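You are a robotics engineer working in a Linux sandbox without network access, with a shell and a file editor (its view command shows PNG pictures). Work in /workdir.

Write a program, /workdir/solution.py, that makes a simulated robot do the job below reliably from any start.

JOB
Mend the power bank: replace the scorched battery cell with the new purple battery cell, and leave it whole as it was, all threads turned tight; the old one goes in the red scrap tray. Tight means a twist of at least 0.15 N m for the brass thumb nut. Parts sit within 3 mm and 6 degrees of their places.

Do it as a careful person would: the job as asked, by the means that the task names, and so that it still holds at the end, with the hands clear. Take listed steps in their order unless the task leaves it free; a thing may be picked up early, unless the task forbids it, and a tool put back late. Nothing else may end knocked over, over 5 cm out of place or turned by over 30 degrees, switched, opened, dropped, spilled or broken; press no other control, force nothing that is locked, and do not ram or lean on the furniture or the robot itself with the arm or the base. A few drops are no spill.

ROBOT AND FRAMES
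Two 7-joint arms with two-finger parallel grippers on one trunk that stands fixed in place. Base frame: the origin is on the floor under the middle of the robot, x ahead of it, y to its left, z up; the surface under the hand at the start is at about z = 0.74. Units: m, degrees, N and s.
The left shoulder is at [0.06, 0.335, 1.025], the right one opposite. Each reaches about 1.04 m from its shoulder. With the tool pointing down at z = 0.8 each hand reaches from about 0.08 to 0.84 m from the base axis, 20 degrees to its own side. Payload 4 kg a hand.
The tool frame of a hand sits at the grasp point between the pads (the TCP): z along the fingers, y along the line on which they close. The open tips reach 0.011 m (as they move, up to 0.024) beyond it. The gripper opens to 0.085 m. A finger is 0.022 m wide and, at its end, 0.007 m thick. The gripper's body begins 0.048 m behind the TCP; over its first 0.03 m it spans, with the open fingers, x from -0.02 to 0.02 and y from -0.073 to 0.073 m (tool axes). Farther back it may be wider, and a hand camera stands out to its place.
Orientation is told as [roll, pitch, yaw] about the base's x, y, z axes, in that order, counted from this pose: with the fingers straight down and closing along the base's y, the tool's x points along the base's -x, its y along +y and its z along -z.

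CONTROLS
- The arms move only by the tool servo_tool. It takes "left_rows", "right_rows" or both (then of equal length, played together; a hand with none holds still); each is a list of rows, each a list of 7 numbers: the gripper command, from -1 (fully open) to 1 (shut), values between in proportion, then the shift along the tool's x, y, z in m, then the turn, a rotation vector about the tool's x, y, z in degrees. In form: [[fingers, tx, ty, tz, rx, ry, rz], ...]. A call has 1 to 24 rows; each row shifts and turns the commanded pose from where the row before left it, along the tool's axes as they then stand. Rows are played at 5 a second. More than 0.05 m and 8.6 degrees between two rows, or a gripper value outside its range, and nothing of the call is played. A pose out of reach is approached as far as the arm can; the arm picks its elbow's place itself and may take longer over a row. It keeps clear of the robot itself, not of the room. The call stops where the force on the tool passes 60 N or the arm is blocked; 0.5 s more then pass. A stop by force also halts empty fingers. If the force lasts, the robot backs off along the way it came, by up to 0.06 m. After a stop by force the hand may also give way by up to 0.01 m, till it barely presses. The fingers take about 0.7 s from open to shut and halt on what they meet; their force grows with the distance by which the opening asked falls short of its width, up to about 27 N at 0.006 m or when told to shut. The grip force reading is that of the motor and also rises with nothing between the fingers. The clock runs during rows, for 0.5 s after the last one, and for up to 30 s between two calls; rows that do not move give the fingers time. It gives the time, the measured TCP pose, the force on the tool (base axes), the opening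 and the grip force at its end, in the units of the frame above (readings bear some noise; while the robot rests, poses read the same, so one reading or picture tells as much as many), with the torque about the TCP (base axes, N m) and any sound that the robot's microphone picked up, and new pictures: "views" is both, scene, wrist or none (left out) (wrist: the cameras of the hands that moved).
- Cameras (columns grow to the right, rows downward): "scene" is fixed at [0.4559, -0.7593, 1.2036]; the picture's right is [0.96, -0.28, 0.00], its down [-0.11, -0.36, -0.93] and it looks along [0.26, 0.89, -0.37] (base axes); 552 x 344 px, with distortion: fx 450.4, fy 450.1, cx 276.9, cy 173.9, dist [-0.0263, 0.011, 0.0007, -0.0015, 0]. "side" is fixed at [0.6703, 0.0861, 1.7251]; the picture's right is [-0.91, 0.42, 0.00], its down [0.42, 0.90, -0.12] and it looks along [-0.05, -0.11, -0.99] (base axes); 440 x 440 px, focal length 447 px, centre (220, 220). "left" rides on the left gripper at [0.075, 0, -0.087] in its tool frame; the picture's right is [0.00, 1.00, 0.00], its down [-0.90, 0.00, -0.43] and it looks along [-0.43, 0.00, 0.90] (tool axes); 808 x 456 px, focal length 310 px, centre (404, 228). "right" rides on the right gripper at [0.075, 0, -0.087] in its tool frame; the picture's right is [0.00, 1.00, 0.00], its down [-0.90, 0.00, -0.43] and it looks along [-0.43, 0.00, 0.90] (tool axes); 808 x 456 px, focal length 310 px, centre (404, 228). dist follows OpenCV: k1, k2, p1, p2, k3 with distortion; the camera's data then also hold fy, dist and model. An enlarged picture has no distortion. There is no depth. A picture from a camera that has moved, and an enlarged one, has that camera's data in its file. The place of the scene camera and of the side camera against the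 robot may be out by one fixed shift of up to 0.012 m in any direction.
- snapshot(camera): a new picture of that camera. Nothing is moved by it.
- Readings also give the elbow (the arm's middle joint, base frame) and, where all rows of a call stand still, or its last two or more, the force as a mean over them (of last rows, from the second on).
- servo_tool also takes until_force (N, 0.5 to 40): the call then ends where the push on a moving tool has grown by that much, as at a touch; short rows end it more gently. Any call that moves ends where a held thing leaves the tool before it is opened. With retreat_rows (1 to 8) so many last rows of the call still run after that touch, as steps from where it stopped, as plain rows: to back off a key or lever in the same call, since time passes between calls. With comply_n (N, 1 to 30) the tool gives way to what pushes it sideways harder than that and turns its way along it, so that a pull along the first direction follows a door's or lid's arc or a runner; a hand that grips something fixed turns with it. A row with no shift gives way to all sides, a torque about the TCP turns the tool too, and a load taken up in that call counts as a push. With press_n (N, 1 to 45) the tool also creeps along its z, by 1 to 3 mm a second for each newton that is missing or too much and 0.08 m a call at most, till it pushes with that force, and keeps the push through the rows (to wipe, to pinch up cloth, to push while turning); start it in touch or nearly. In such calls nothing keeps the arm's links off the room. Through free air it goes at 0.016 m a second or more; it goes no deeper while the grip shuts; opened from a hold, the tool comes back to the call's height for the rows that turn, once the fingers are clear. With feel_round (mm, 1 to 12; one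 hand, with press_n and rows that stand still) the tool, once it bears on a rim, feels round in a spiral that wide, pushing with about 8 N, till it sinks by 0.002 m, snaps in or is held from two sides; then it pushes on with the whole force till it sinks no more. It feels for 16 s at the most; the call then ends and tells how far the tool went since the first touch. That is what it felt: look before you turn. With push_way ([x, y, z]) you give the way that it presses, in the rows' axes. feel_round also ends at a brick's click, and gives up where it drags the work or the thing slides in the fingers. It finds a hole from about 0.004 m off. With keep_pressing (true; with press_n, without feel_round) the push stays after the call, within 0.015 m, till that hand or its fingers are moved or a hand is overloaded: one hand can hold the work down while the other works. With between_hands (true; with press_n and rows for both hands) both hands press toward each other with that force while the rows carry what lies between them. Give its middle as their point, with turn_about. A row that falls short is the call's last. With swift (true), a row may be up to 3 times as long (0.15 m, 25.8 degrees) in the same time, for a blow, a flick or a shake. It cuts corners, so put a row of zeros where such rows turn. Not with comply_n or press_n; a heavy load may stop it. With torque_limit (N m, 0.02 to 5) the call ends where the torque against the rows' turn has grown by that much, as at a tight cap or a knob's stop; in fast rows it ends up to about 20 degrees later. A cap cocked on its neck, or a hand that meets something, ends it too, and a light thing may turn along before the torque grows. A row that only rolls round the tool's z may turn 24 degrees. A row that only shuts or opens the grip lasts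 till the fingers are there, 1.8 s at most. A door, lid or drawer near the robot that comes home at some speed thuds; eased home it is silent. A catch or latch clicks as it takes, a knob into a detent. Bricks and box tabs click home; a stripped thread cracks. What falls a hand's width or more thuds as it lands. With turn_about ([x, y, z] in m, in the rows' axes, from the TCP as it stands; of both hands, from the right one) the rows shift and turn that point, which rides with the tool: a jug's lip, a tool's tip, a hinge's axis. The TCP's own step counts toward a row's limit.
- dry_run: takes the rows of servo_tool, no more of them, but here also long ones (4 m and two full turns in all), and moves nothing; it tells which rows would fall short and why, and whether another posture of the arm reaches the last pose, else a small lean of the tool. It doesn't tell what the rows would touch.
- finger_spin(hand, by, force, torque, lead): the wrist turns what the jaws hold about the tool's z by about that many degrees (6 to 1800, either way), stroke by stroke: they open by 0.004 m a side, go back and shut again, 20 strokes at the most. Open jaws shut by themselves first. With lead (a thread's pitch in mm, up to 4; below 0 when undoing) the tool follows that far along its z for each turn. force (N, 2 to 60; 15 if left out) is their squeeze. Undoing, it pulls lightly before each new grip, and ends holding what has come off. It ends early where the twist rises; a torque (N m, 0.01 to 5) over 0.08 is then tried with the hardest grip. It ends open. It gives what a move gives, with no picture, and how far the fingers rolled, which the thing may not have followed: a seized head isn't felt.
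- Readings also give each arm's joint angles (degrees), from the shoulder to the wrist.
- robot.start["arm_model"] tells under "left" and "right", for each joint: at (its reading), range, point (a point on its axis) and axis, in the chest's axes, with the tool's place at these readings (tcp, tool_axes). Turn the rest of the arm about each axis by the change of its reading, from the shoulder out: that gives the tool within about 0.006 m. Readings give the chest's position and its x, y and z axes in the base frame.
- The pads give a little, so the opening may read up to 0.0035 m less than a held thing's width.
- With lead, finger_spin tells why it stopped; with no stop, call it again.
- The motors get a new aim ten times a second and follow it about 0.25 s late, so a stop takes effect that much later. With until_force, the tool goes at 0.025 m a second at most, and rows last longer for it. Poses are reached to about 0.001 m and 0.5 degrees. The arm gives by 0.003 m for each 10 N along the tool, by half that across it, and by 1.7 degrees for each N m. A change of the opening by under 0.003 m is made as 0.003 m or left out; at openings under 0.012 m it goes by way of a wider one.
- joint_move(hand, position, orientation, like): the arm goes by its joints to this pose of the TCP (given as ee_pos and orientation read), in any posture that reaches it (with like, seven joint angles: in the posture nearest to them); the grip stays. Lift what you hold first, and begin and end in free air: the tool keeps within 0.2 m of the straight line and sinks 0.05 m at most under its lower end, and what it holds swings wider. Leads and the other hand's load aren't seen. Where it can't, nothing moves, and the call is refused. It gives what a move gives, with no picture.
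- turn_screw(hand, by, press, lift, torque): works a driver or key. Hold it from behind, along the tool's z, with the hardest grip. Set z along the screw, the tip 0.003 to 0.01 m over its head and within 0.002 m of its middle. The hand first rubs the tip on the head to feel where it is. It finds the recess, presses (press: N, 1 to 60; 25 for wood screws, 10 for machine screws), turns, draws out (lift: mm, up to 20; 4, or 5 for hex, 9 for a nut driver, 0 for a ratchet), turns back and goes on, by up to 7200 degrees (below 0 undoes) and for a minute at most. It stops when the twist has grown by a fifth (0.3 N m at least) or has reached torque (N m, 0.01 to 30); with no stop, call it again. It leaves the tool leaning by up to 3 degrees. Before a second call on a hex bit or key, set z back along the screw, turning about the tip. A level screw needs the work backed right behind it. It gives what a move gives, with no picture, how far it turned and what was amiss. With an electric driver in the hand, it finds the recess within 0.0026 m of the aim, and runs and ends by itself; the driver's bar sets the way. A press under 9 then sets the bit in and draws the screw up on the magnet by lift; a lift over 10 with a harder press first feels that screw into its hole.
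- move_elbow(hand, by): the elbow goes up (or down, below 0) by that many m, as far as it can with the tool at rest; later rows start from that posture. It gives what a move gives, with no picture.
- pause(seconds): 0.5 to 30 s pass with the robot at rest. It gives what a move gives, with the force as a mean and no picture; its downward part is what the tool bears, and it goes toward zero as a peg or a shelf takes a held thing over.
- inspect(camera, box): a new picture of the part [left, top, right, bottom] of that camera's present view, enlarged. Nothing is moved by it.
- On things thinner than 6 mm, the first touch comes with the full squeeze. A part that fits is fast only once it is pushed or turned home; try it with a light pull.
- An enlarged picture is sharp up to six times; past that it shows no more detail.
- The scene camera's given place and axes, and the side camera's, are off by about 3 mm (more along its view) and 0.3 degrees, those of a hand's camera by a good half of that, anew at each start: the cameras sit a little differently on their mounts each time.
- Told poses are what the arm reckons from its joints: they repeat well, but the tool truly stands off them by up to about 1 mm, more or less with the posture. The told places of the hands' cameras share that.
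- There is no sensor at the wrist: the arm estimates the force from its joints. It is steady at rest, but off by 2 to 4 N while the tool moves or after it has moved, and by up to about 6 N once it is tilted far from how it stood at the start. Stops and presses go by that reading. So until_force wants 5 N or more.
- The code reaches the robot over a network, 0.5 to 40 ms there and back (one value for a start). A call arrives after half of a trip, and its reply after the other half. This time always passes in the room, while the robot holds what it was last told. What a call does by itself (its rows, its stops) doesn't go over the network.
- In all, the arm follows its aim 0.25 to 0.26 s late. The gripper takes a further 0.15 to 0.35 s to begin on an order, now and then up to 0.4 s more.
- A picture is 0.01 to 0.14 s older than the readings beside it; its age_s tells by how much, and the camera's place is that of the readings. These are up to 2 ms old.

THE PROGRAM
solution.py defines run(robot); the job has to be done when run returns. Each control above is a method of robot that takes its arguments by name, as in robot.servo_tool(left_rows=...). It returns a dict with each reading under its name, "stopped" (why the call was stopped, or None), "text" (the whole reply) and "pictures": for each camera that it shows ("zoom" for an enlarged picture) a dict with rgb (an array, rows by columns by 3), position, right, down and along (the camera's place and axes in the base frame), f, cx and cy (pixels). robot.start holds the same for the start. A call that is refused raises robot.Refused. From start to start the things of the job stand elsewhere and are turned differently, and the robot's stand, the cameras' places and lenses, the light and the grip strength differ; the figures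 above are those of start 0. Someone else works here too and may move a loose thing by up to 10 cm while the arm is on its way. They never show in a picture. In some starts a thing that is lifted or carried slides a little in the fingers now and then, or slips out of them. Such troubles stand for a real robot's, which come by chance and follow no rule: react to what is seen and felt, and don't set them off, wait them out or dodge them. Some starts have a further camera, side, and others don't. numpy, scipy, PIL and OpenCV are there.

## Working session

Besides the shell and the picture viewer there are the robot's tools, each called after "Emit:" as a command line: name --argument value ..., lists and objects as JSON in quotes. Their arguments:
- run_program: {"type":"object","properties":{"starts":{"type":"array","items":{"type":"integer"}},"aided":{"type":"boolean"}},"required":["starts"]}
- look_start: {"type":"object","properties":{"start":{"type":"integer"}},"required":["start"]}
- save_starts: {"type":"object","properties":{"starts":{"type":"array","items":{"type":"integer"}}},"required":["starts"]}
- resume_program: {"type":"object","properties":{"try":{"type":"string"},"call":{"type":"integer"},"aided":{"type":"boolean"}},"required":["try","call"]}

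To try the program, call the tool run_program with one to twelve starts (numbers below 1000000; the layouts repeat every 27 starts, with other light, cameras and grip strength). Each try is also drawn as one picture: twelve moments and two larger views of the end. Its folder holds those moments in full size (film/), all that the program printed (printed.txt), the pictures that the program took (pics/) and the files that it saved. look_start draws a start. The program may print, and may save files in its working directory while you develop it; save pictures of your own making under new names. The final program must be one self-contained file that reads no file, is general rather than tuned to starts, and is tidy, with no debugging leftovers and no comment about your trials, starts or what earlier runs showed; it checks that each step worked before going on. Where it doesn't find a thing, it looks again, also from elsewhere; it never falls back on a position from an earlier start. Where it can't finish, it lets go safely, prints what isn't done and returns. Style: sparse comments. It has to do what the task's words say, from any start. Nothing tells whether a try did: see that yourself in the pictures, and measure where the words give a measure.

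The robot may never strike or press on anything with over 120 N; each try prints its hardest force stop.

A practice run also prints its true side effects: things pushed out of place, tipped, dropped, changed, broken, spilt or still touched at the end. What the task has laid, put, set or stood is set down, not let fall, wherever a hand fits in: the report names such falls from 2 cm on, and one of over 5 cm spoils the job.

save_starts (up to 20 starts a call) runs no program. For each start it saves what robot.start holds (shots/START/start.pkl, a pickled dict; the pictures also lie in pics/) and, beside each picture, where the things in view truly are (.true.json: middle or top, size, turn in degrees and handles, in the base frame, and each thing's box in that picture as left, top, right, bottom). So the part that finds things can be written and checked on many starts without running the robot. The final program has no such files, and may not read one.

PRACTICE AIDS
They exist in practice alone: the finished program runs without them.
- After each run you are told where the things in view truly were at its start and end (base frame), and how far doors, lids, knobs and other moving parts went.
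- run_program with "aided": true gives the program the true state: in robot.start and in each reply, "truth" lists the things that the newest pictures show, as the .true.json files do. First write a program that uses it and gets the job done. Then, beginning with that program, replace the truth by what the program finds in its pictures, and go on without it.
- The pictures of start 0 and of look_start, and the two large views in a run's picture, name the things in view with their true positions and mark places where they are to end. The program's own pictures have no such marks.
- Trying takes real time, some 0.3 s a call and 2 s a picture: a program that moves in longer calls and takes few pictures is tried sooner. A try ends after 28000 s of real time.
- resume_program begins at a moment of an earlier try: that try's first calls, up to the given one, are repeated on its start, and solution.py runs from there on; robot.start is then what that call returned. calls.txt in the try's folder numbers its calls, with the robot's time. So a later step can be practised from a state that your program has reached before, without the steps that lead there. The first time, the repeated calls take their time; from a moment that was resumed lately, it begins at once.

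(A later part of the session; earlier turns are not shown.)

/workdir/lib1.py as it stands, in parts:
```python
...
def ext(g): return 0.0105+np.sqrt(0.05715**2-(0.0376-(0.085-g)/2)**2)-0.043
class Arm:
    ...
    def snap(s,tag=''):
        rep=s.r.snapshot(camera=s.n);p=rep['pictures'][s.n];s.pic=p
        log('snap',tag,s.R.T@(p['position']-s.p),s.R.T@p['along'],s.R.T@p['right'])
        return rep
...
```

View /tmp/m.png

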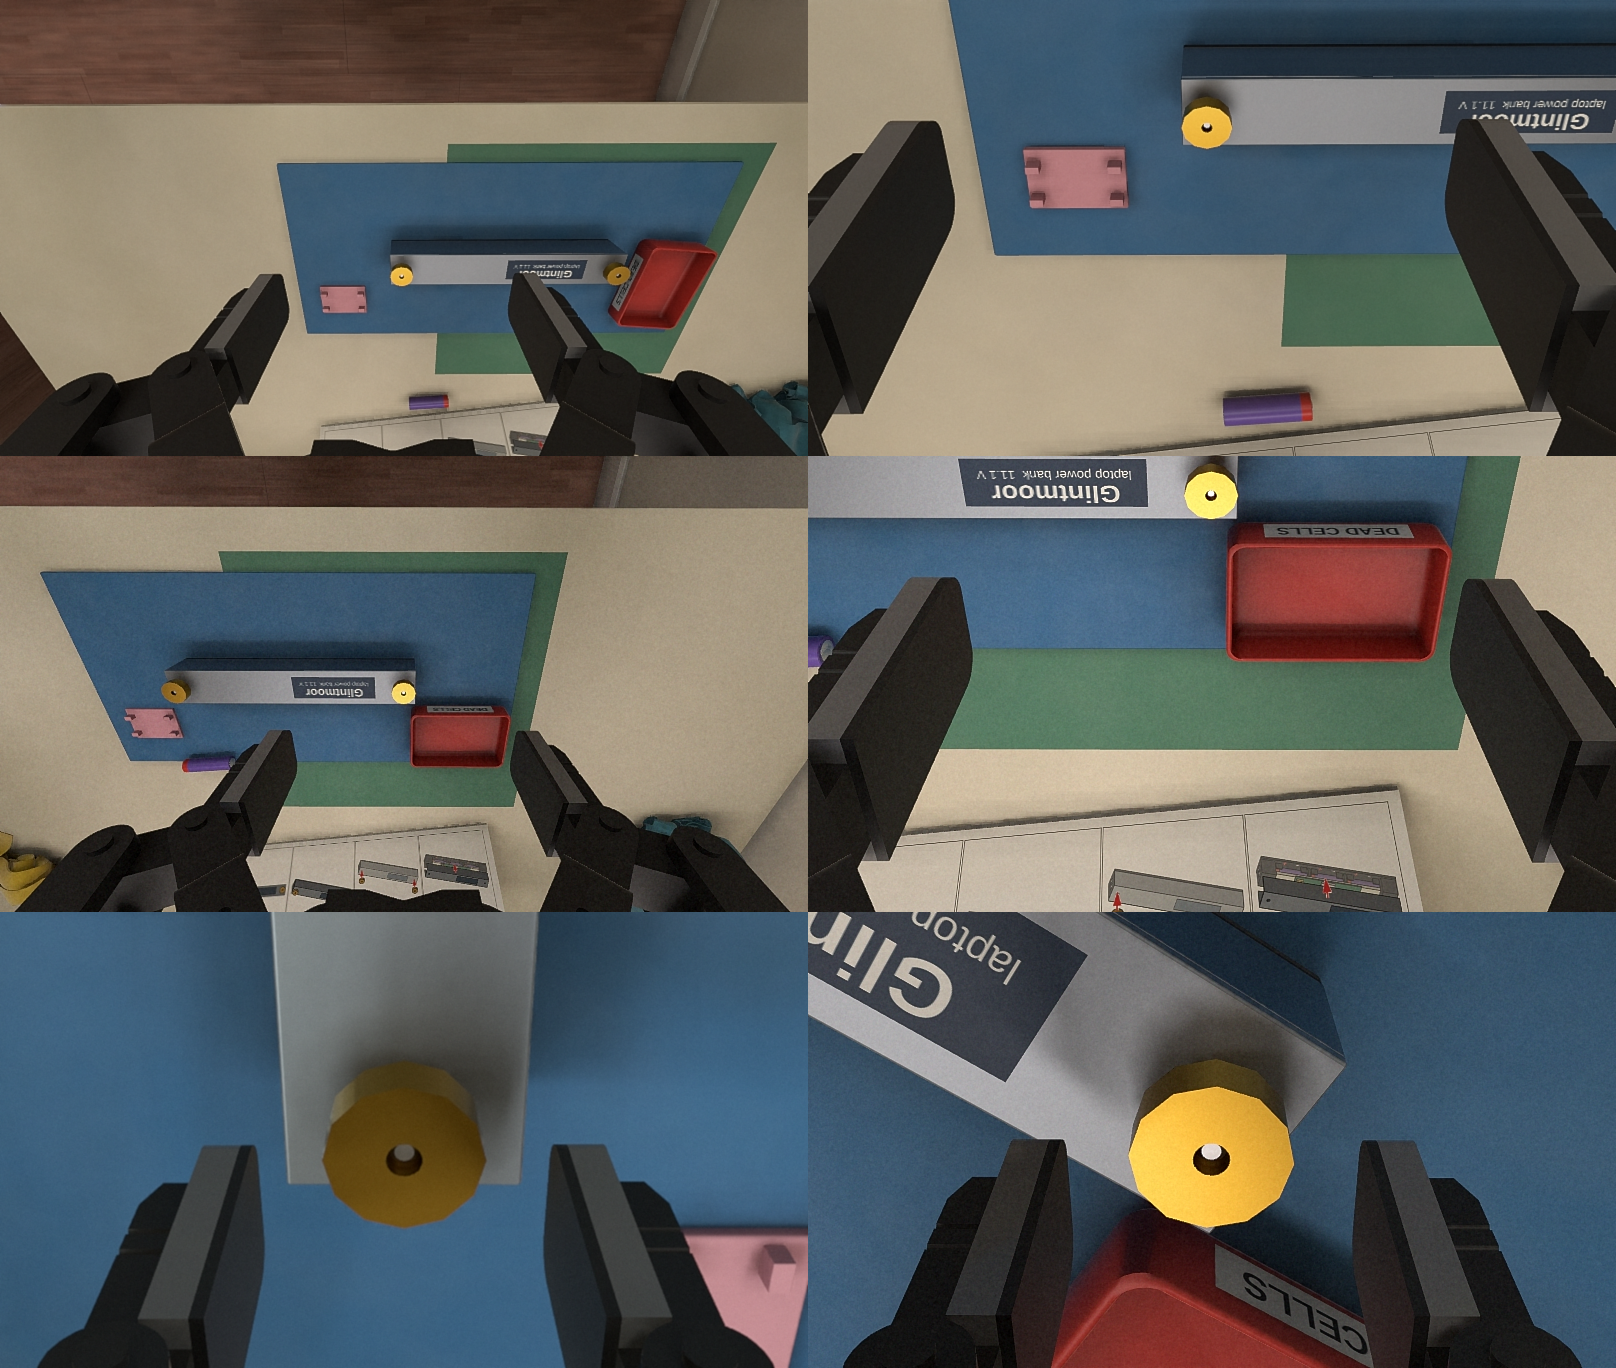

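```bash
cd /workdir
mkdir -p src; cat > src/a_geom.py <<'E'
"""Swap the scorched cell of the power bank for the new one and close the bank again.

Every thing is found in the hand cameras by fitting its edges. Shapes are given in mm in the
thing's own frame: x across, y along (the cells' plus ends point to -y), z up.
"""
import itertools

import cv2
import numpy as np
from scipy import ndimage
from scipy.spatial.transform import Rotation

MM = 0.001
TABLE_Z = 0.74
MAT_THICKNESS = 5 * MM
X, Y, Z = np.eye(3)


class Failed(Exception):
    pass


# ---------------------------------------------------------------- poses

def pose(position=(0, 0, 0), axes=np.eye(3)):
    T = np.eye(4)
    T[:3, :3], T[:3, 3] = axes, position
    return T


def turn(axis, degrees):
    return pose(axes=Rotation.from_rotvec(np.radians(degrees) * np.asarray(axis, float)).as_matrix())


def shift(x=0.0, y=0.0, z=0.0):
    """A shift given in mm."""
    return pose(np.array([x, y, z], float) * MM)


def twist(v):
    return pose(v[:3], Rotation.from_rotvec(v[3:]).as_matrix())


def untwist(T):
    return np.r_[T[:3, 3], Rotation.from_matrix(T[:3, :3]).as_rotvec()]


def inv(T):
    return pose(-T[:3, :3].T @ T[:3, 3], T[:3, :3].T)


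def apply(T, points):
    return np.asarray(points) @ T[:3, :3].T + T[:3, 3]


def wrap(degrees):
    return (degrees + 180) % 360 - 180


def yaw_of(T):
    """Heading of a thing or a hand, from its y axis."""
    return np.degrees(np.arctan2(-T[0, 1], T[1, 1]))


def tilt_of(T):
    return np.degrees(np.arccos(np.clip(T[2, 2], -1, 1)))


def level(x, y, z, yaw=0.0):
    return pose((x, y, z)) @ turn(Z, yaw)


def levelled(T):
    return level(*T[:3, 3], yaw_of(T))


def distance(A, B):
    return np.linalg.norm(A[:3, 3] - B[:3, 3])


def spread(mm, degrees):
    return np.r_[np.broadcast_to(mm, 3) * MM, np.radians(np.broadcast_to(degrees, 3))]


DOWN = turn(Y, 180)
E
cat > src/b_shape.py <<'E'


# ---------------------------------------------------------------- shapes

class Shape:
    """Edges to look for, and the solid boxes that hide them."""

    def __init__(self, spacing=2.5):
        self.spacing = spacing
        self.points, self.tangents = np.zeros((0, 3)), np.zeros((0, 3))
        self.solids = np.zeros((0, 2, 3))
        self.rods = []

    def _add(self, points, tangents):
        self.points = np.vstack([self.points, points * MM])
        self.tangents = np.vstack([self.tangents, np.broadcast_to(tangents, points.shape)])

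    def line(self, a, b, spacing=None):
        a, b = np.array(a, float), np.array(b, float)
        length = np.linalg.norm(b - a)
        n = max(2, int(length / (spacing or self.spacing)))
        self._add(a + np.outer((np.arange(n) + 1) / (n + 1), b - a), (b - a) / length)

    def rect(self, xs, ys, z, spacing=None):
        for x in xs:
            self.line((x, ys[0], z), (x, ys[1], z), spacing)
        for y in ys:
            self.line((xs[0], y, z), (xs[1], y, z), spacing)

    def ring(self, centre, radius, n=16, a=X, b=Y):
        t = np.arange(n)[:, None] * 2 * np.pi / n
        self._add(np.array(centre) + radius * (np.cos(t) * a + np.sin(t) * b), np.cos(t) * b - np.sin(t) * a)

    def solid(self, xs, ys, zs):
        self.solids = np.vstack([self.solids, np.sort([xs, ys, zs]).T[None] * MM])

    def box(self, xs, ys, zs, spacing=None):
        self.solid(xs, ys, zs)
        self.rect(xs, ys, zs[1], spacing)

    def rod(self, a, b, radius, n):
        """A cylinder, whose outline depends on the eye."""
        self.rods.append((np.linspace(a, b, n) * MM, radius * MM))

    def edges(self, eye):
        points, tangents = [self.points], [self.tangents]
        for axis, radius in self.rods:
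            t = (axis[-1] - axis[0]) / np.linalg.norm(axis[-1] - axis[0])
            out = eye - axis[0]
            out -= (out @ t) * t
            c = min(radius / np.linalg.norm(out), 1)
            out /= np.linalg.norm(out)
            for side in (-1, 1):
                points.append(axis + radius * (c * out + side * np.sqrt(1 - c * c) * np.cross(t, out)))
                tangents.append(np.tile(t, (len(axis), 1)))
        return np.vstack(points), np.vstack(tangents)

    def hides(self, points, eye, margin):
        if not len(self.solids):
            return np.zeros(len(points), bool)
        ray = (eye - points)[:, None]
        ray = np.where(np.abs(ray) < 1e-9, 1e-9, ray)
        t0 = (self.solids[:, 0] - margin - points[:, None]) / ray
        t1 = (self.solids[:, 1] + margin - points[:, None]) / ray
        enter, leave = np.minimum(t0, t1).max(2), np.maximum(t0, t1).min(2)
        return ((enter < leave) & (leave > 0) & (enter < 1)).any(1)
E
cat > src/d_view.py <<'E'


# ---------------------------------------------------------------- pictures and edge fitting

class View:
    """A picture with its camera's pose, and the things known to stand in the way."""

    def __init__(self, picture, camera, blockers=()):
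        self.rgb, self.camera, self.blockers = picture["rgb"], camera, list(blockers)
        self.f, self.centre = picture["f"], np.array([picture["cx"], picture["cy"]]) - 0.5
        self.size = np.array(self.rgb.shape[1::-1])
        self.tone = cv2.GaussianBlur(16 * np.sqrt(self.rgb.astype(np.float32) + 6), (0, 0), 0.8)
        self.gx = cv2.Sobel(self.tone, -1, 1, 0, scale=1 / 8)
        self.gy = cv2.Sobel(self.tone, -1, 0, 1, scale=1 / 8)
        self.grain = max(0.25, float(np.median(np.linalg.norm(self.gx[::4, ::4], axis=2))))
        self._maps = {}

    def project(self, points):
        q = apply(inv(self.camera), points)
        return q[..., :2] / np.maximum(q[..., 2:], 1e-3) * self.f + self.centre

    def on_plane(self, pixel, z):
        ray = self.camera[:3, :3] @ np.r_[(np.asarray(pixel) - self.centre) / self.f, 1]
        return self.camera[:3, 3] + ray * (z - self.camera[2, 3]) / ray[2]

    def scale(self, point):
        """Pixels to the mm at a point."""
        return self.f * MM / max(apply(inv(self.camera), point)[2], 0.03)

    def clear(self, points, others=()):
        uv = self.project(points)
        seen = ((uv > 4) & (uv < self.size - 5)).all(1)
        for shape, T in [*self.blockers, *others]:
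            seen &= ~shape.hides(apply(inv(T), points), apply(inv(T), self.camera[:3, 3]), 1.2 * MM)
        return seen

    def edges(self, shape, T, others=()):
        """The shape's edge points in sight (own frame), and their normals in the picture."""
        eye = apply(inv(T), self.camera[:3, 3])
        points, tangents = shape.edges(eye)
        seen = self.clear(apply(T, points), others) & ~shape.hides(points, eye, -0.2 * MM)
        points, tangents = points[seen], tangents[seen]
        t = self.project(apply(T, points + tangents * 1e-4)) - self.project(apply(T, points))
        t /= np.linalg.norm(t, axis=1, keepdims=True) + 1e-12
        return points, np.c_[-t[:, 1], t[:, 0]]

    def edge_maps(self, blur):
        """How clearly an edge runs near each pixel, for eight directions."""
        if blur not in self._maps:
            xx, xy, yy = ((a * b).sum(2) for a, b in ((self.gx, self.gx), (self.gx, self.gy), (self.gy, self.gy)))
            maps = []
            for a in np.arange(8) * np.pi / 8:
                across = np.maximum((xx - yy) * np.cos(2 * a) + 2 * xy * np.sin(2 * a), 0)
                m = across ** 2 / ((xx + yy + 1e-6) * (xx + yy + (3.5 * self.grain) ** 2))
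                m = cv2.dilate(m.astype(np.float32), np.ones((blur, blur), np.uint8))
                maps.append(cv2.GaussianBlur(m, (0, 0), 0.4 * blur))
            self._maps[blur] = np.array(maps)
        return self._maps[blur]

    def nearest_edges(self, uv, normals, reach):
        """Offsets along the normals to the best edge within reach, and whether there is one."""
        steps = np.linspace(-reach, reach, 2 * int(2 * reach) + 3)
        along = np.c_[normals[:, 1], -normals[:, 0]]
        across = sideways = 0
        for k in (-1.5, 0, 1.5):
            at = ((uv + k * along)[:, None] + steps[:, None] * normals[:, None]).astype(np.float32)
            gx, gy = (cv2.remap(g, at[..., 0], at[..., 1], cv2.INTER_CUBIC, borderMode=cv2.BORDER_REPLICATE)
                      for g in (self.gx, self.gy))
            across = across + (gx * normals[:, :1, None] + gy * normals[:, 1:, None]) / 3
            sideways = sideways + (gx * along[:, :1, None] + gy * along[:, 1:, None]) / 3
        m, sideways = np.linalg.norm(across, axis=2), np.linalg.norm(sideways, axis=2)
        mid = m[:, 1:-1]
        peak = (mid > m[:, :-2]) & (mid >= m[:, 2:]) & (mid > 2.5 * self.grain) & (mid > 2 * sideways[:, 1:-1])
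        merit = peak * np.sqrt(mid) * np.exp(-0.8 * (steps[1:-1] / reach) ** 2)
        i, best = np.arange(len(uv)), merit.argmax(1) + 1
        a, b, c = m[i, best - 1], m[i, best], m[i, best + 1]
        fraction = np.clip(0.5 * (a - c) / np.minimum(a - 2 * b + c, -1e-6), -0.5, 0.5)
        return steps[best] + fraction * (steps[1] - steps[0]), merit.max(1) > 0


def search(shape, T, view, shifts, turns, step, others=()):
    """The pose with the best edge match on a grid.

    shifts: two (axis, range in mm) pairs; turns: (axis, angles), all in the shape's frame.
    """
    maps = view.edge_maps(2 * int(0.5 * step * view.scale(T[:3, 3])) + 1)
    (a, ra), (b, rb) = shifts
    grid = np.array([(u * a + v * b) * MM for u in np.arange(-ra, ra + 1e-6, step)
                     for v in np.arange(-rb, rb + 1e-6, step)])
    to_camera = inv(view.camera)
    moves = (grid @ (to_camera @ T)[:3, :3].T).astype(np.float32)
    best = (0.0, T)
    for angle in turns[1]:
        turned = turn(turns[0], angle)
        points, normals = view.edges(shape, T @ turned, others)
        if len(points) < 12:
            continue
        keep = slice(None, None, 1 + len(points) // 260)
        direction = np.round(np.arctan2(normals[keep, 1], normals[keep, 0]) / np.pi * 8).astype(int) % 8
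        q = apply(to_camera @ T @ turned, points[keep]).astype(np.float32) + moves[:, None]
        uv = np.clip(q[..., :2] / q[..., 2:] * view.f + view.centre + 0.5, 0, view.size - 1).astype(np.int32)
        score = maps[direction, uv[..., 1], uv[..., 0]].mean(1)
        if score.max() > best[0]:
            best = (float(score.max()), T @ pose(grid[score.argmax()]) @ turned)
    return best


def refine(shape, T, views, slack, others=(), reaches=(1.6, 1.1, 0.7, 0.5, 0.5), anchor=None):
    """Fit the pose to the nearest edges. Returns it with the share of edge points that were met."""
    anchor = T if anchor is None else anchor
    met = 0.0
    for reach in reaches:
        matches, total = [], 0
        for view in views:
            points, normals = view.edges(shape, T, others)
            total += len(points)
            if len(points):
                scale = view.scale(apply(T, points).mean(0))
                uv = view.project(apply(T, points))
                offset, found = view.nearest_edges(uv, normals, max(1.5, reach * scale))
                target = (uv * normals).sum(1) + offset
                matches.append((view, points[found], normals[found], target[found], max(0.45, 0.2 * reach * scale)))
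        if sum(len(m[1]) for m in matches) < 10:
            return T, 0.0

        def misfit(P):
            return np.concatenate([((v.project(apply(P, p)) * n).sum(1) - t) / s for v, p, n, t, s in matches])

        for _ in range(4):
            r = misfit(T)
            J = np.array([(misfit(T @ twist(1e-6 * e)) - r) / 1e-6 for e in np.eye(6)]).T
            w = 0.25 / (1 + (r / 1.5) ** 2) ** 2
            away = untwist(inv(anchor) @ T)
            T = T @ twist(-np.linalg.solve((J.T * w) @ J + np.diag(slack ** -2.0), (J.T * w) @ r + away / slack ** 2))
        met = float((np.abs(misfit(T)) < 2).sum() / total)
    return T, met
E
cat > dev.py <<'E'
import glob,json,pickle,sys
from PIL import Image
for f in sorted(glob.glob('/workdir/src/[a-y]_*.py')): exec(compile(open(f).read(),f,'exec'))
np.set_printoptions(precision=3,suppress=True,linewidth=200)
def load(f):
    d=json.load(open(f[:-4]+'.json'));d['rgb']=np.array(Image.open(f).convert('RGB'));return d
def told(p):
    A=np.array([p['right'],p['down'],p['along']]).T
    return pose(p['position'],Rotation.from_matrix(A).as_matrix())
def draw(view,items,k=1):
    im=cv2.resize(view.rgb,None,fx=k,fy=k,interpolation=cv2.INTER_CUBIC)
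    for shape,T in items:
        p,n=view.edges(shape,T)
        if not len(p): continue
        uv=view.project(apply(T,p))
        off,found=view.nearest_edges(uv,n,max(1.5,0.3*view.scale(apply(T,p).mean(0))))
        for u,f in zip(uv,found): cv2.circle(im,tuple(int(x) for x in np.round(((u+.5)*k-.5)*16)),16,(0,255,0) if f else (255,0,255),-1,cv2.LINE_AA,4)
    return im
def save(ims,f='/tmp/m.png',cols=2,w=None):
    if w: ims=[cv2.resize(i,(w,int(i.shape[0]*w/i.shape[1])),interpolation=cv2.INTER_AREA) for i in ims]
    h=max(i.shape[0] for i in ims);w=max(i.shape[1] for i in ims)
    M=Image.new('RGB',(w*cols,h*((len(ims)+cols-1)//cols)))
    for k,i in enumerate(ims): M.paste(Image.fromarray(i),((k%cols)*w,(k//cols)*h))
    M.save(f)
def sh(T): return np.r_[T[:3,3]*1000,Rotation.from_matrix(T[:3,:3]).as_euler('xyz',degrees=True)].round(2)
E
cat > m1.py <<'E'
exec(open('dev.py').read())
P='runs/009_start0/pics/'
def ortho(f,T,z,xr,yr,k):
    p=load(P+f);v=View(p,told(p))
    ys,xs=np.meshgrid(np.arange(yr[0],yr[1],1/k),np.arange(xr[0],xr[1],1/k))
    uv=v.project(apply(T,np.stack([xs,ys,xs*0+z],-1)*MM)).astype(np.float32)
    im=cv2.remap((255*(v.rgb/255)**.6).astype(np.uint8),uv[...,0],uv[...,1],cv2.INTER_CUBIC)
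    for y in range(int(np.ceil(yr[0]/5)*5),yr[1],5):
        cv2.line(im,(int((y-yr[0])*k),0),(int((y-yr[0])*k),12 if y%10==0 else 6),(255,255,0))
        if y%10==0: cv2.putText(im,str(y),(int((y-yr[0])*k)-8,24),0,.4,(255,255,0))
    for x in range(int(np.ceil(xr[0]/5)*5),xr[1],5):
        cv2.line(im,(0,int((x-xr[0])*k)),(8,int((x-xr[0])*k)),(255,255,0));cv2.putText(im,str(x),(10,int((x-xr[0])*k)+4),0,.4,(255,255,0))
    return im
B=level(0.6515,-0.042,0.745,1.2)
ims=[ortho('093_right.png',B,4,(-30,30),(-145,145),5.5),ortho('093_right.png',B,37,(-25,25),(-145,145),5.5),ortho('094_zoom.png',B,13,(-25,25),(-70,70),11),ortho('055_zoom.png',B,30.6,(-22,22),(-75,75),10.5)]
Image.fromarray(np.vstack([np.pad(i,((0,4),(0,1600-i.shape[1]),(0,0))) for i in ims])).save('/tmp/m.png')
E
python3 m1.py
```

```text
(no output)
```

View /tmp/m.png

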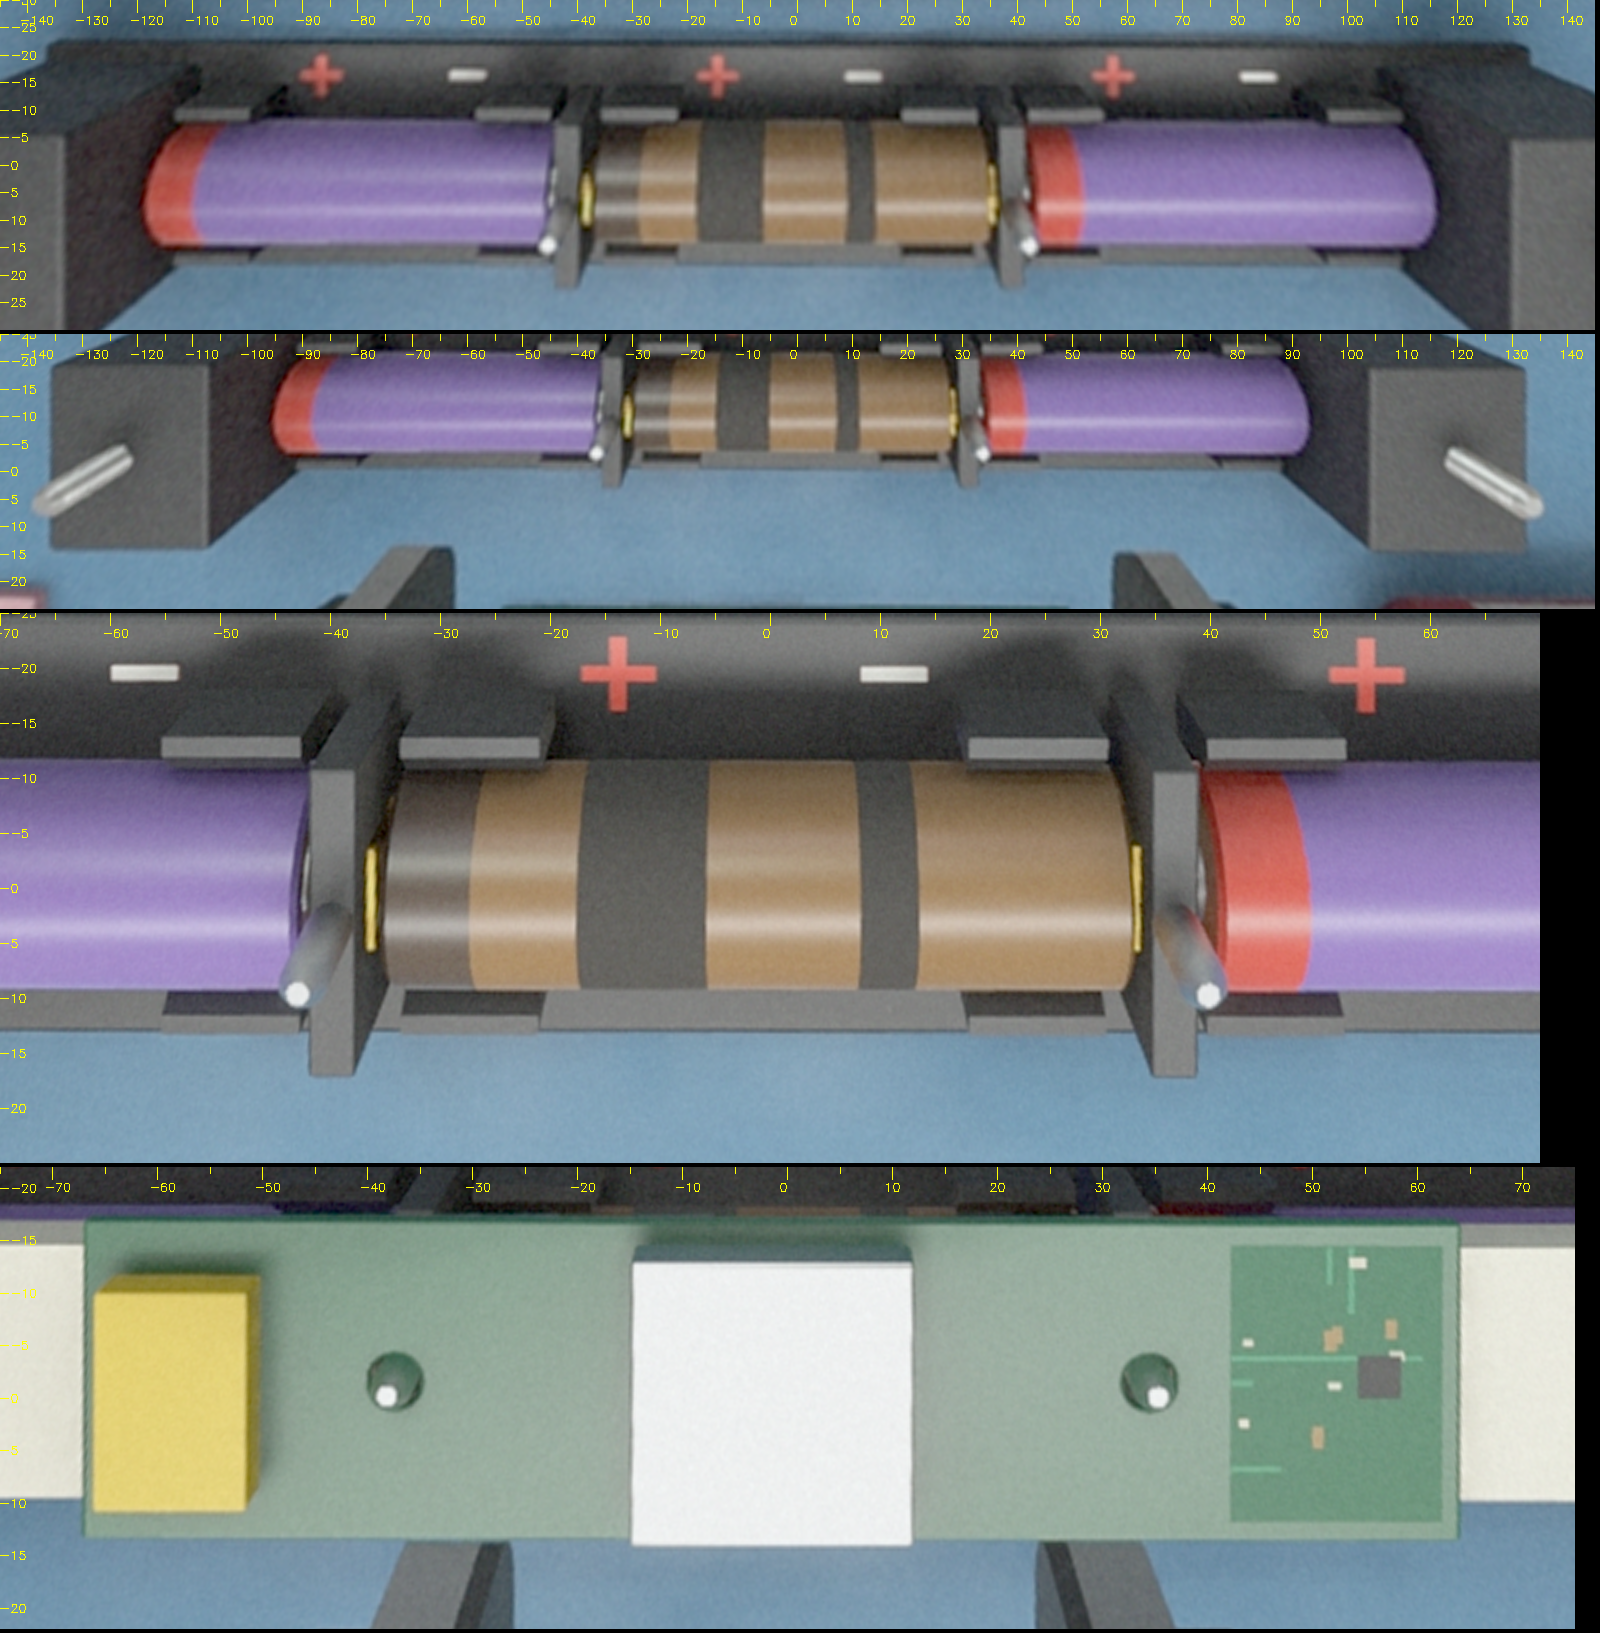

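```bash
cd /workdir; cat >> dev.py <<'E'
NOMINAL=pose([0.075,0,-0.0866],np.array([[0,1,0],[-np.cos(np.radians(25.5)),0,-np.sin(np.radians(25.5))],[-np.sin(np.radians(25.5)),0,np.cos(np.radians(25.5))]]).T)
def ext(g): return 0.0102+np.sqrt(0.05715**2-(0.0376-(0.085-g)/2)**2)-0.043
def grip_block(g):
    s=Shape();e=ext(g)*1000;h=g*500
    for k in(-1,1):
        s.solid((-11,11),(k*h,k*(h+8)),(e-38,e));s.solid((-8,8),(k*h,k*(h+17)),(e-45,e-8))
        s.solid((-14,14),(k*h,k*(h+26)),(e-70,e-35));s.solid((-20,20),(k*(h*.5+5),k*(h*.5+58)),(-100,-34))
    s.solid((-20,20),(-60,60),(-100,-55))
    return s
def bundle(x0,prior,scene,reaches=(2,1.2,.8,.5,.4,.4),verbose=False):
    """scene(x)-> list of (view,camera,shape,T)"""
    keys=list(x0);x=np.array([x0[k] for k in keys],float);a=x.copy();sg=np.array([prior.get(k,2.) for k in keys])
    for reach in reaches:
        M=[]
        for v,cam,s,T in scene(dict(zip(keys,x))):
            v.camera=cam;eye=apply(inv(T),cam[:3,3]);p,t=s.edges(eye)
            idx=np.where(v.clear(apply(T,p))&~s.hides(p,eye,-.2*MM))[0]
            if not len(idx): M.append(None);continue
            p,n=v.edges(s,T);sc=v.scale(apply(T,p).mean(0));uv=v.project(apply(T,p))
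            o,f=v.nearest_edges(uv,n,max(1.5,reach*sc))
            M.append((idx[f],n[f],((uv*n).sum(1)+o)[f],max(.45,.2*reach*sc),sc))
        def res(x,mm=False):
            r=[]
            for (v,cam,s,T),m in zip(scene(dict(zip(keys,x))),M):
                if m is None: continue
                v.camera=cam;p,_=s.edges(apply(inv(T),cam[:3,3]))
                r.append(((v.project(apply(T,p[m[0]]))*m[1]).sum(1)-m[2])/(m[4] if mm else m[3]))
            return r if mm else np.concatenate(r)
        for _ in range(3):
            r=res(x);J=np.array([(res(x+1e-4*e)-r)/1e-4 for e in np.eye(len(x))]).T
            w=.25/(1+(r/1.5)**2)**2;H=(J.T*w)@J+np.diag(sg**-2.)
            x=x-np.linalg.solve(H,(J.T*w)@r+(x-a)/sg**2)
    if verbose: print('median mm',[round(float(np.median(abs(r))),2) for r in res(x,True) if len(r)])
    return dict(zip(keys,x)),dict(zip(keys,np.sqrt(np.diag(np.linalg.inv(H)))))
def tw(x,n): return twist(np.r_[[x[n+k]*MM for k in'xyz'],np.radians([x[n+k] for k in'abc'])])
def six(n,v=(0,)*6): return {n+k:w for k,w in zip('xyzabc',v)}
def pp(x,skip=()): print(' '.join(f'{k}={v:.2f}' for k,v in x.items() if k not in skip))
E
cat > m2.py <<'E'
exec(open('dev.py').read())
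def nut(R,r):
    s=Shape(1.93);c=[(R*np.cos(a),R*np.sin(a),13) for a in np.arange(13)*np.pi/6]
    for a,b in zip(c,c[1:]): s.line(a,b)
    s.ring((0,0,13),r,16);return s
def fing(x):
    s=Shape(.93)
    for k in(-1,1):
        y=k*x['h'];e=x['e'];w=x['w']
        s.line((-w+4.1,y,e),(w-4.1,y,e),.93);s.line((-w,y,e-5.3),(-w,y,e-33),1.93)
        s.line((x['w2'],k*(x['h']+x['t']),e-4.3),(x['w2'],k*(x['h']+x['t']),e-12),.93)
        s.line((x['c'],k*(x['h']+2),e-x['d']),(x['c'],k*(x['h']+6),e-x['d']),.53)
    return s
ims=[];out={}
for st in (0,8,9,13):
  d=pickle.load(open(f'runs/010_start{st}/cal.pkl','rb'))
  nuts=sorted([t['centre'] for t in d['truth'] if 'nut' in t['name']],key=lambda c:c[1])
  for n,c in (('right',nuts[0]),('left',nuts[1])):
    ps=[d[f'{n}_rotz{k}'] for k in range(4)]
    tools=[told(p)@inv(NOMINAL) for p in ps]
    vs=[View(p,told(p),[(grip_block(p['gap']),t)]) for p,t in zip(ps,tools)]
    N=pose([c[0],c[1],0.784])
    sc,N=search(nut(12.4,2.7),N,vs[0],((X,4),(Y,4)),(Z,range(0,30,5)),.3)
    def scene(x): return [(v,t@tw(x,'m')@NOMINAL,nut(x['R'],x['r']),N@tw(x,'n')) for v,t in zip(vs,tools)]
    x0={**six('m'),**six('n'),'R':12.4,'r':2.7}
    pr={'mx':2,'my':2,'mz':2,'ma':.15,'mb':.15,'mc':.15,'nz':.05,'na':.1,'nb':.1,'nc':10,'R':.003,'r':.3}
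    x0['R']=12.42
    x,sg=bundle(x0,pr,scene,reaches=(3,2,1.2,.8,.5,.4),verbose=True)
    Nn=N@tw(x,'n');print(st,n,round(sc,2),'nut err',(Nn[:3,3]-[c[0],c[1],.784])*1000,'touch',round(d[n+'_touch'][2]-.797,4),'camTCP-read',np.mean([t[:3,3]-p['tcp'] for t,p in zip(tools,ps)],0)*1000);pp(x,[k for k in x if k[0]=='n'])
    p=d[n+'_tips'];v=View(p,inv(told(p)@inv(NOMINAL))@told(p));cam=tw(x,'m')@NOMINAL
    f0={'h':42.6,'e':10.5,'w':11,'w2':11,'t':7,'c':10,'d':.3,'ox':0,'oy':0}
    def scene2(f): return [(v,cam,fing(f),shift(f['ox'],f['oy'],0))]
    f,sg=bundle(f0,{'h':.01,'w':.01,'w2':.01,'c':.01,'t':1,'d':1},scene2,verbose=True);pp(f)
    out[st,n]=x
    ims.append(draw(v,[(fing(f),shift(f['ox'],f['oy'],0))]))
pickle.dump(out,open('/tmp/mounts.pkl','wb'))
save(ims[:4])
E
python3 m2.py
```

```text
median mm [0.1, 0.03, 0.19, 0.03]
0 right 0.6 nut err [-0.307 -0.178  0.002] touch 0.0238 camTCP-read [-0.274 -0.538  0.052]
mx=-2.64 my=1.31 mz=2.49 ma=-0.00 mb=-0.00 mc=-0.00 R=12.42 r=2.75
median mm [0.01]
h=42.60 e=11.44 w=11.00 w2=11.00 t=6.37 c=10.00 d=2.15 ox=-0.14 oy=0.06
median mm [0.12, 0.03, 0.03, 0.03]
0 left 0.88 nut err [-0.587  0.098 -0.001] touch 0.0232 camTCP-read [-0.34   0.353 -0.513]
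mx=-0.29 my=0.56 mz=-1.44 ma=0.01 mb=0.02 mc=0.00 R=12.42 r=2.73
median mm [0.02]
h=42.60 e=10.96 w=11.00 w2=11.00 t=6.38 c=10.00 d=2.15 ox=-0.47 oy=-0.03
median mm [0.07, 0.05, 0.12, 0.05]
8 right 0.91 nut err [-0.249 -0.615 -0.   ] touch 0.0235 camTCP-read [-0.039 -0.769  0.182]
mx=-0.99 my=-0.08 mz=-0.60 ma=0.00 mb=0.01 mc=0.00 R=12.42 r=2.74
median mm [0.01]
h=42.60 e=11.02 w=11.00 w2=11.00 t=6.38 c=10.00 d=1.51 ox=-0.30 oy=0.25
median mm [0.2, 0.02, 0.02, 0.02]
8 left 0.91 nut err [-1.008 -1.099 -0.   ] touch 0.0235 camTCP-read [-0.529 -0.009 -0.636]
mx=-1.42 my=-0.14 mz=-0.69 ma=-0.05 mb=0.01 mc=0.01 R=12.42 r=2.75
median mm [0.02]
h=42.60 e=10.74 w=11.00 w2=11.00 t=6.44 c=10.00 d=2.11 ox=-0.52 oy=-0.02
median mm [0.06, 0.09, 0.06, 0.08]
9 right 0.9 nut err [-0.049  0.55  -0.001] touch 0.0239 camTCP-read [ 0.162  0.467 -0.102]
mx=1.57 my=0.44 mz=-1.38 ma=-0.03 mb=0.01 mc=0.00 R=12.42 r=2.73
median mm [0.03]
h=42.60 e=11.92 w=11.00 w2=11.00 t=6.38 c=10.00 d=2.12 ox=-0.65 oy=0.01
median mm [0.16, 0.02, 0.01, 0.03]
9 left 0.87 nut err [ 0.318 -0.154 -0.   ] touch 0.0239 camTCP-read [ 0.492 -0.023 -0.533]
mx=-0.68 my=0.13 mz=-0.40 ma=0.00 mb=-0.00 mc=-0.00 R=12.42 r=2.75
median mm [0.03]
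h=42.60 e=11.48 w=11.00 w2=11.00 t=6.51 c=10.00 d=1.75 ox=-0.74 oy=-0.03
median mm [0.01, 0.1, 0.14, 0.09]
13 right 0.88 nut err [-1.05  -2.576  0.002] touch 0.0237 camTCP-read [0.445 0.155 0.133]
mx=-1.39 my=-0.53 mz=2.62 ma=-0.01 mb=0.01 mc=0.00 R=12.42 r=2.72
median mm [0.04]
h=42.60 e=9.50 w=11.00 w2=11.00 t=6.43 c=10.00 d=0.30 ox=0.98 oy=-0.27
median mm [0.1, 0.04, 0.06, 0.07]
13 left 0.76 nut err [ 0.248 -0.792  0.002] touch 0.0236 camTCP-read [ 0.01  -0.291 -0.237]
mx=-2.25 my=0.55 mz=3.01 ma=0.02 mb=0.02 mc=0.01 R=12.42 r=2.70
median mm [0.02]
h=42.60 e=11.60 w=11.00 w2=11.00 t=6.37 c=10.00 d=2.20 ox=-0.74 oy=-0.26
```

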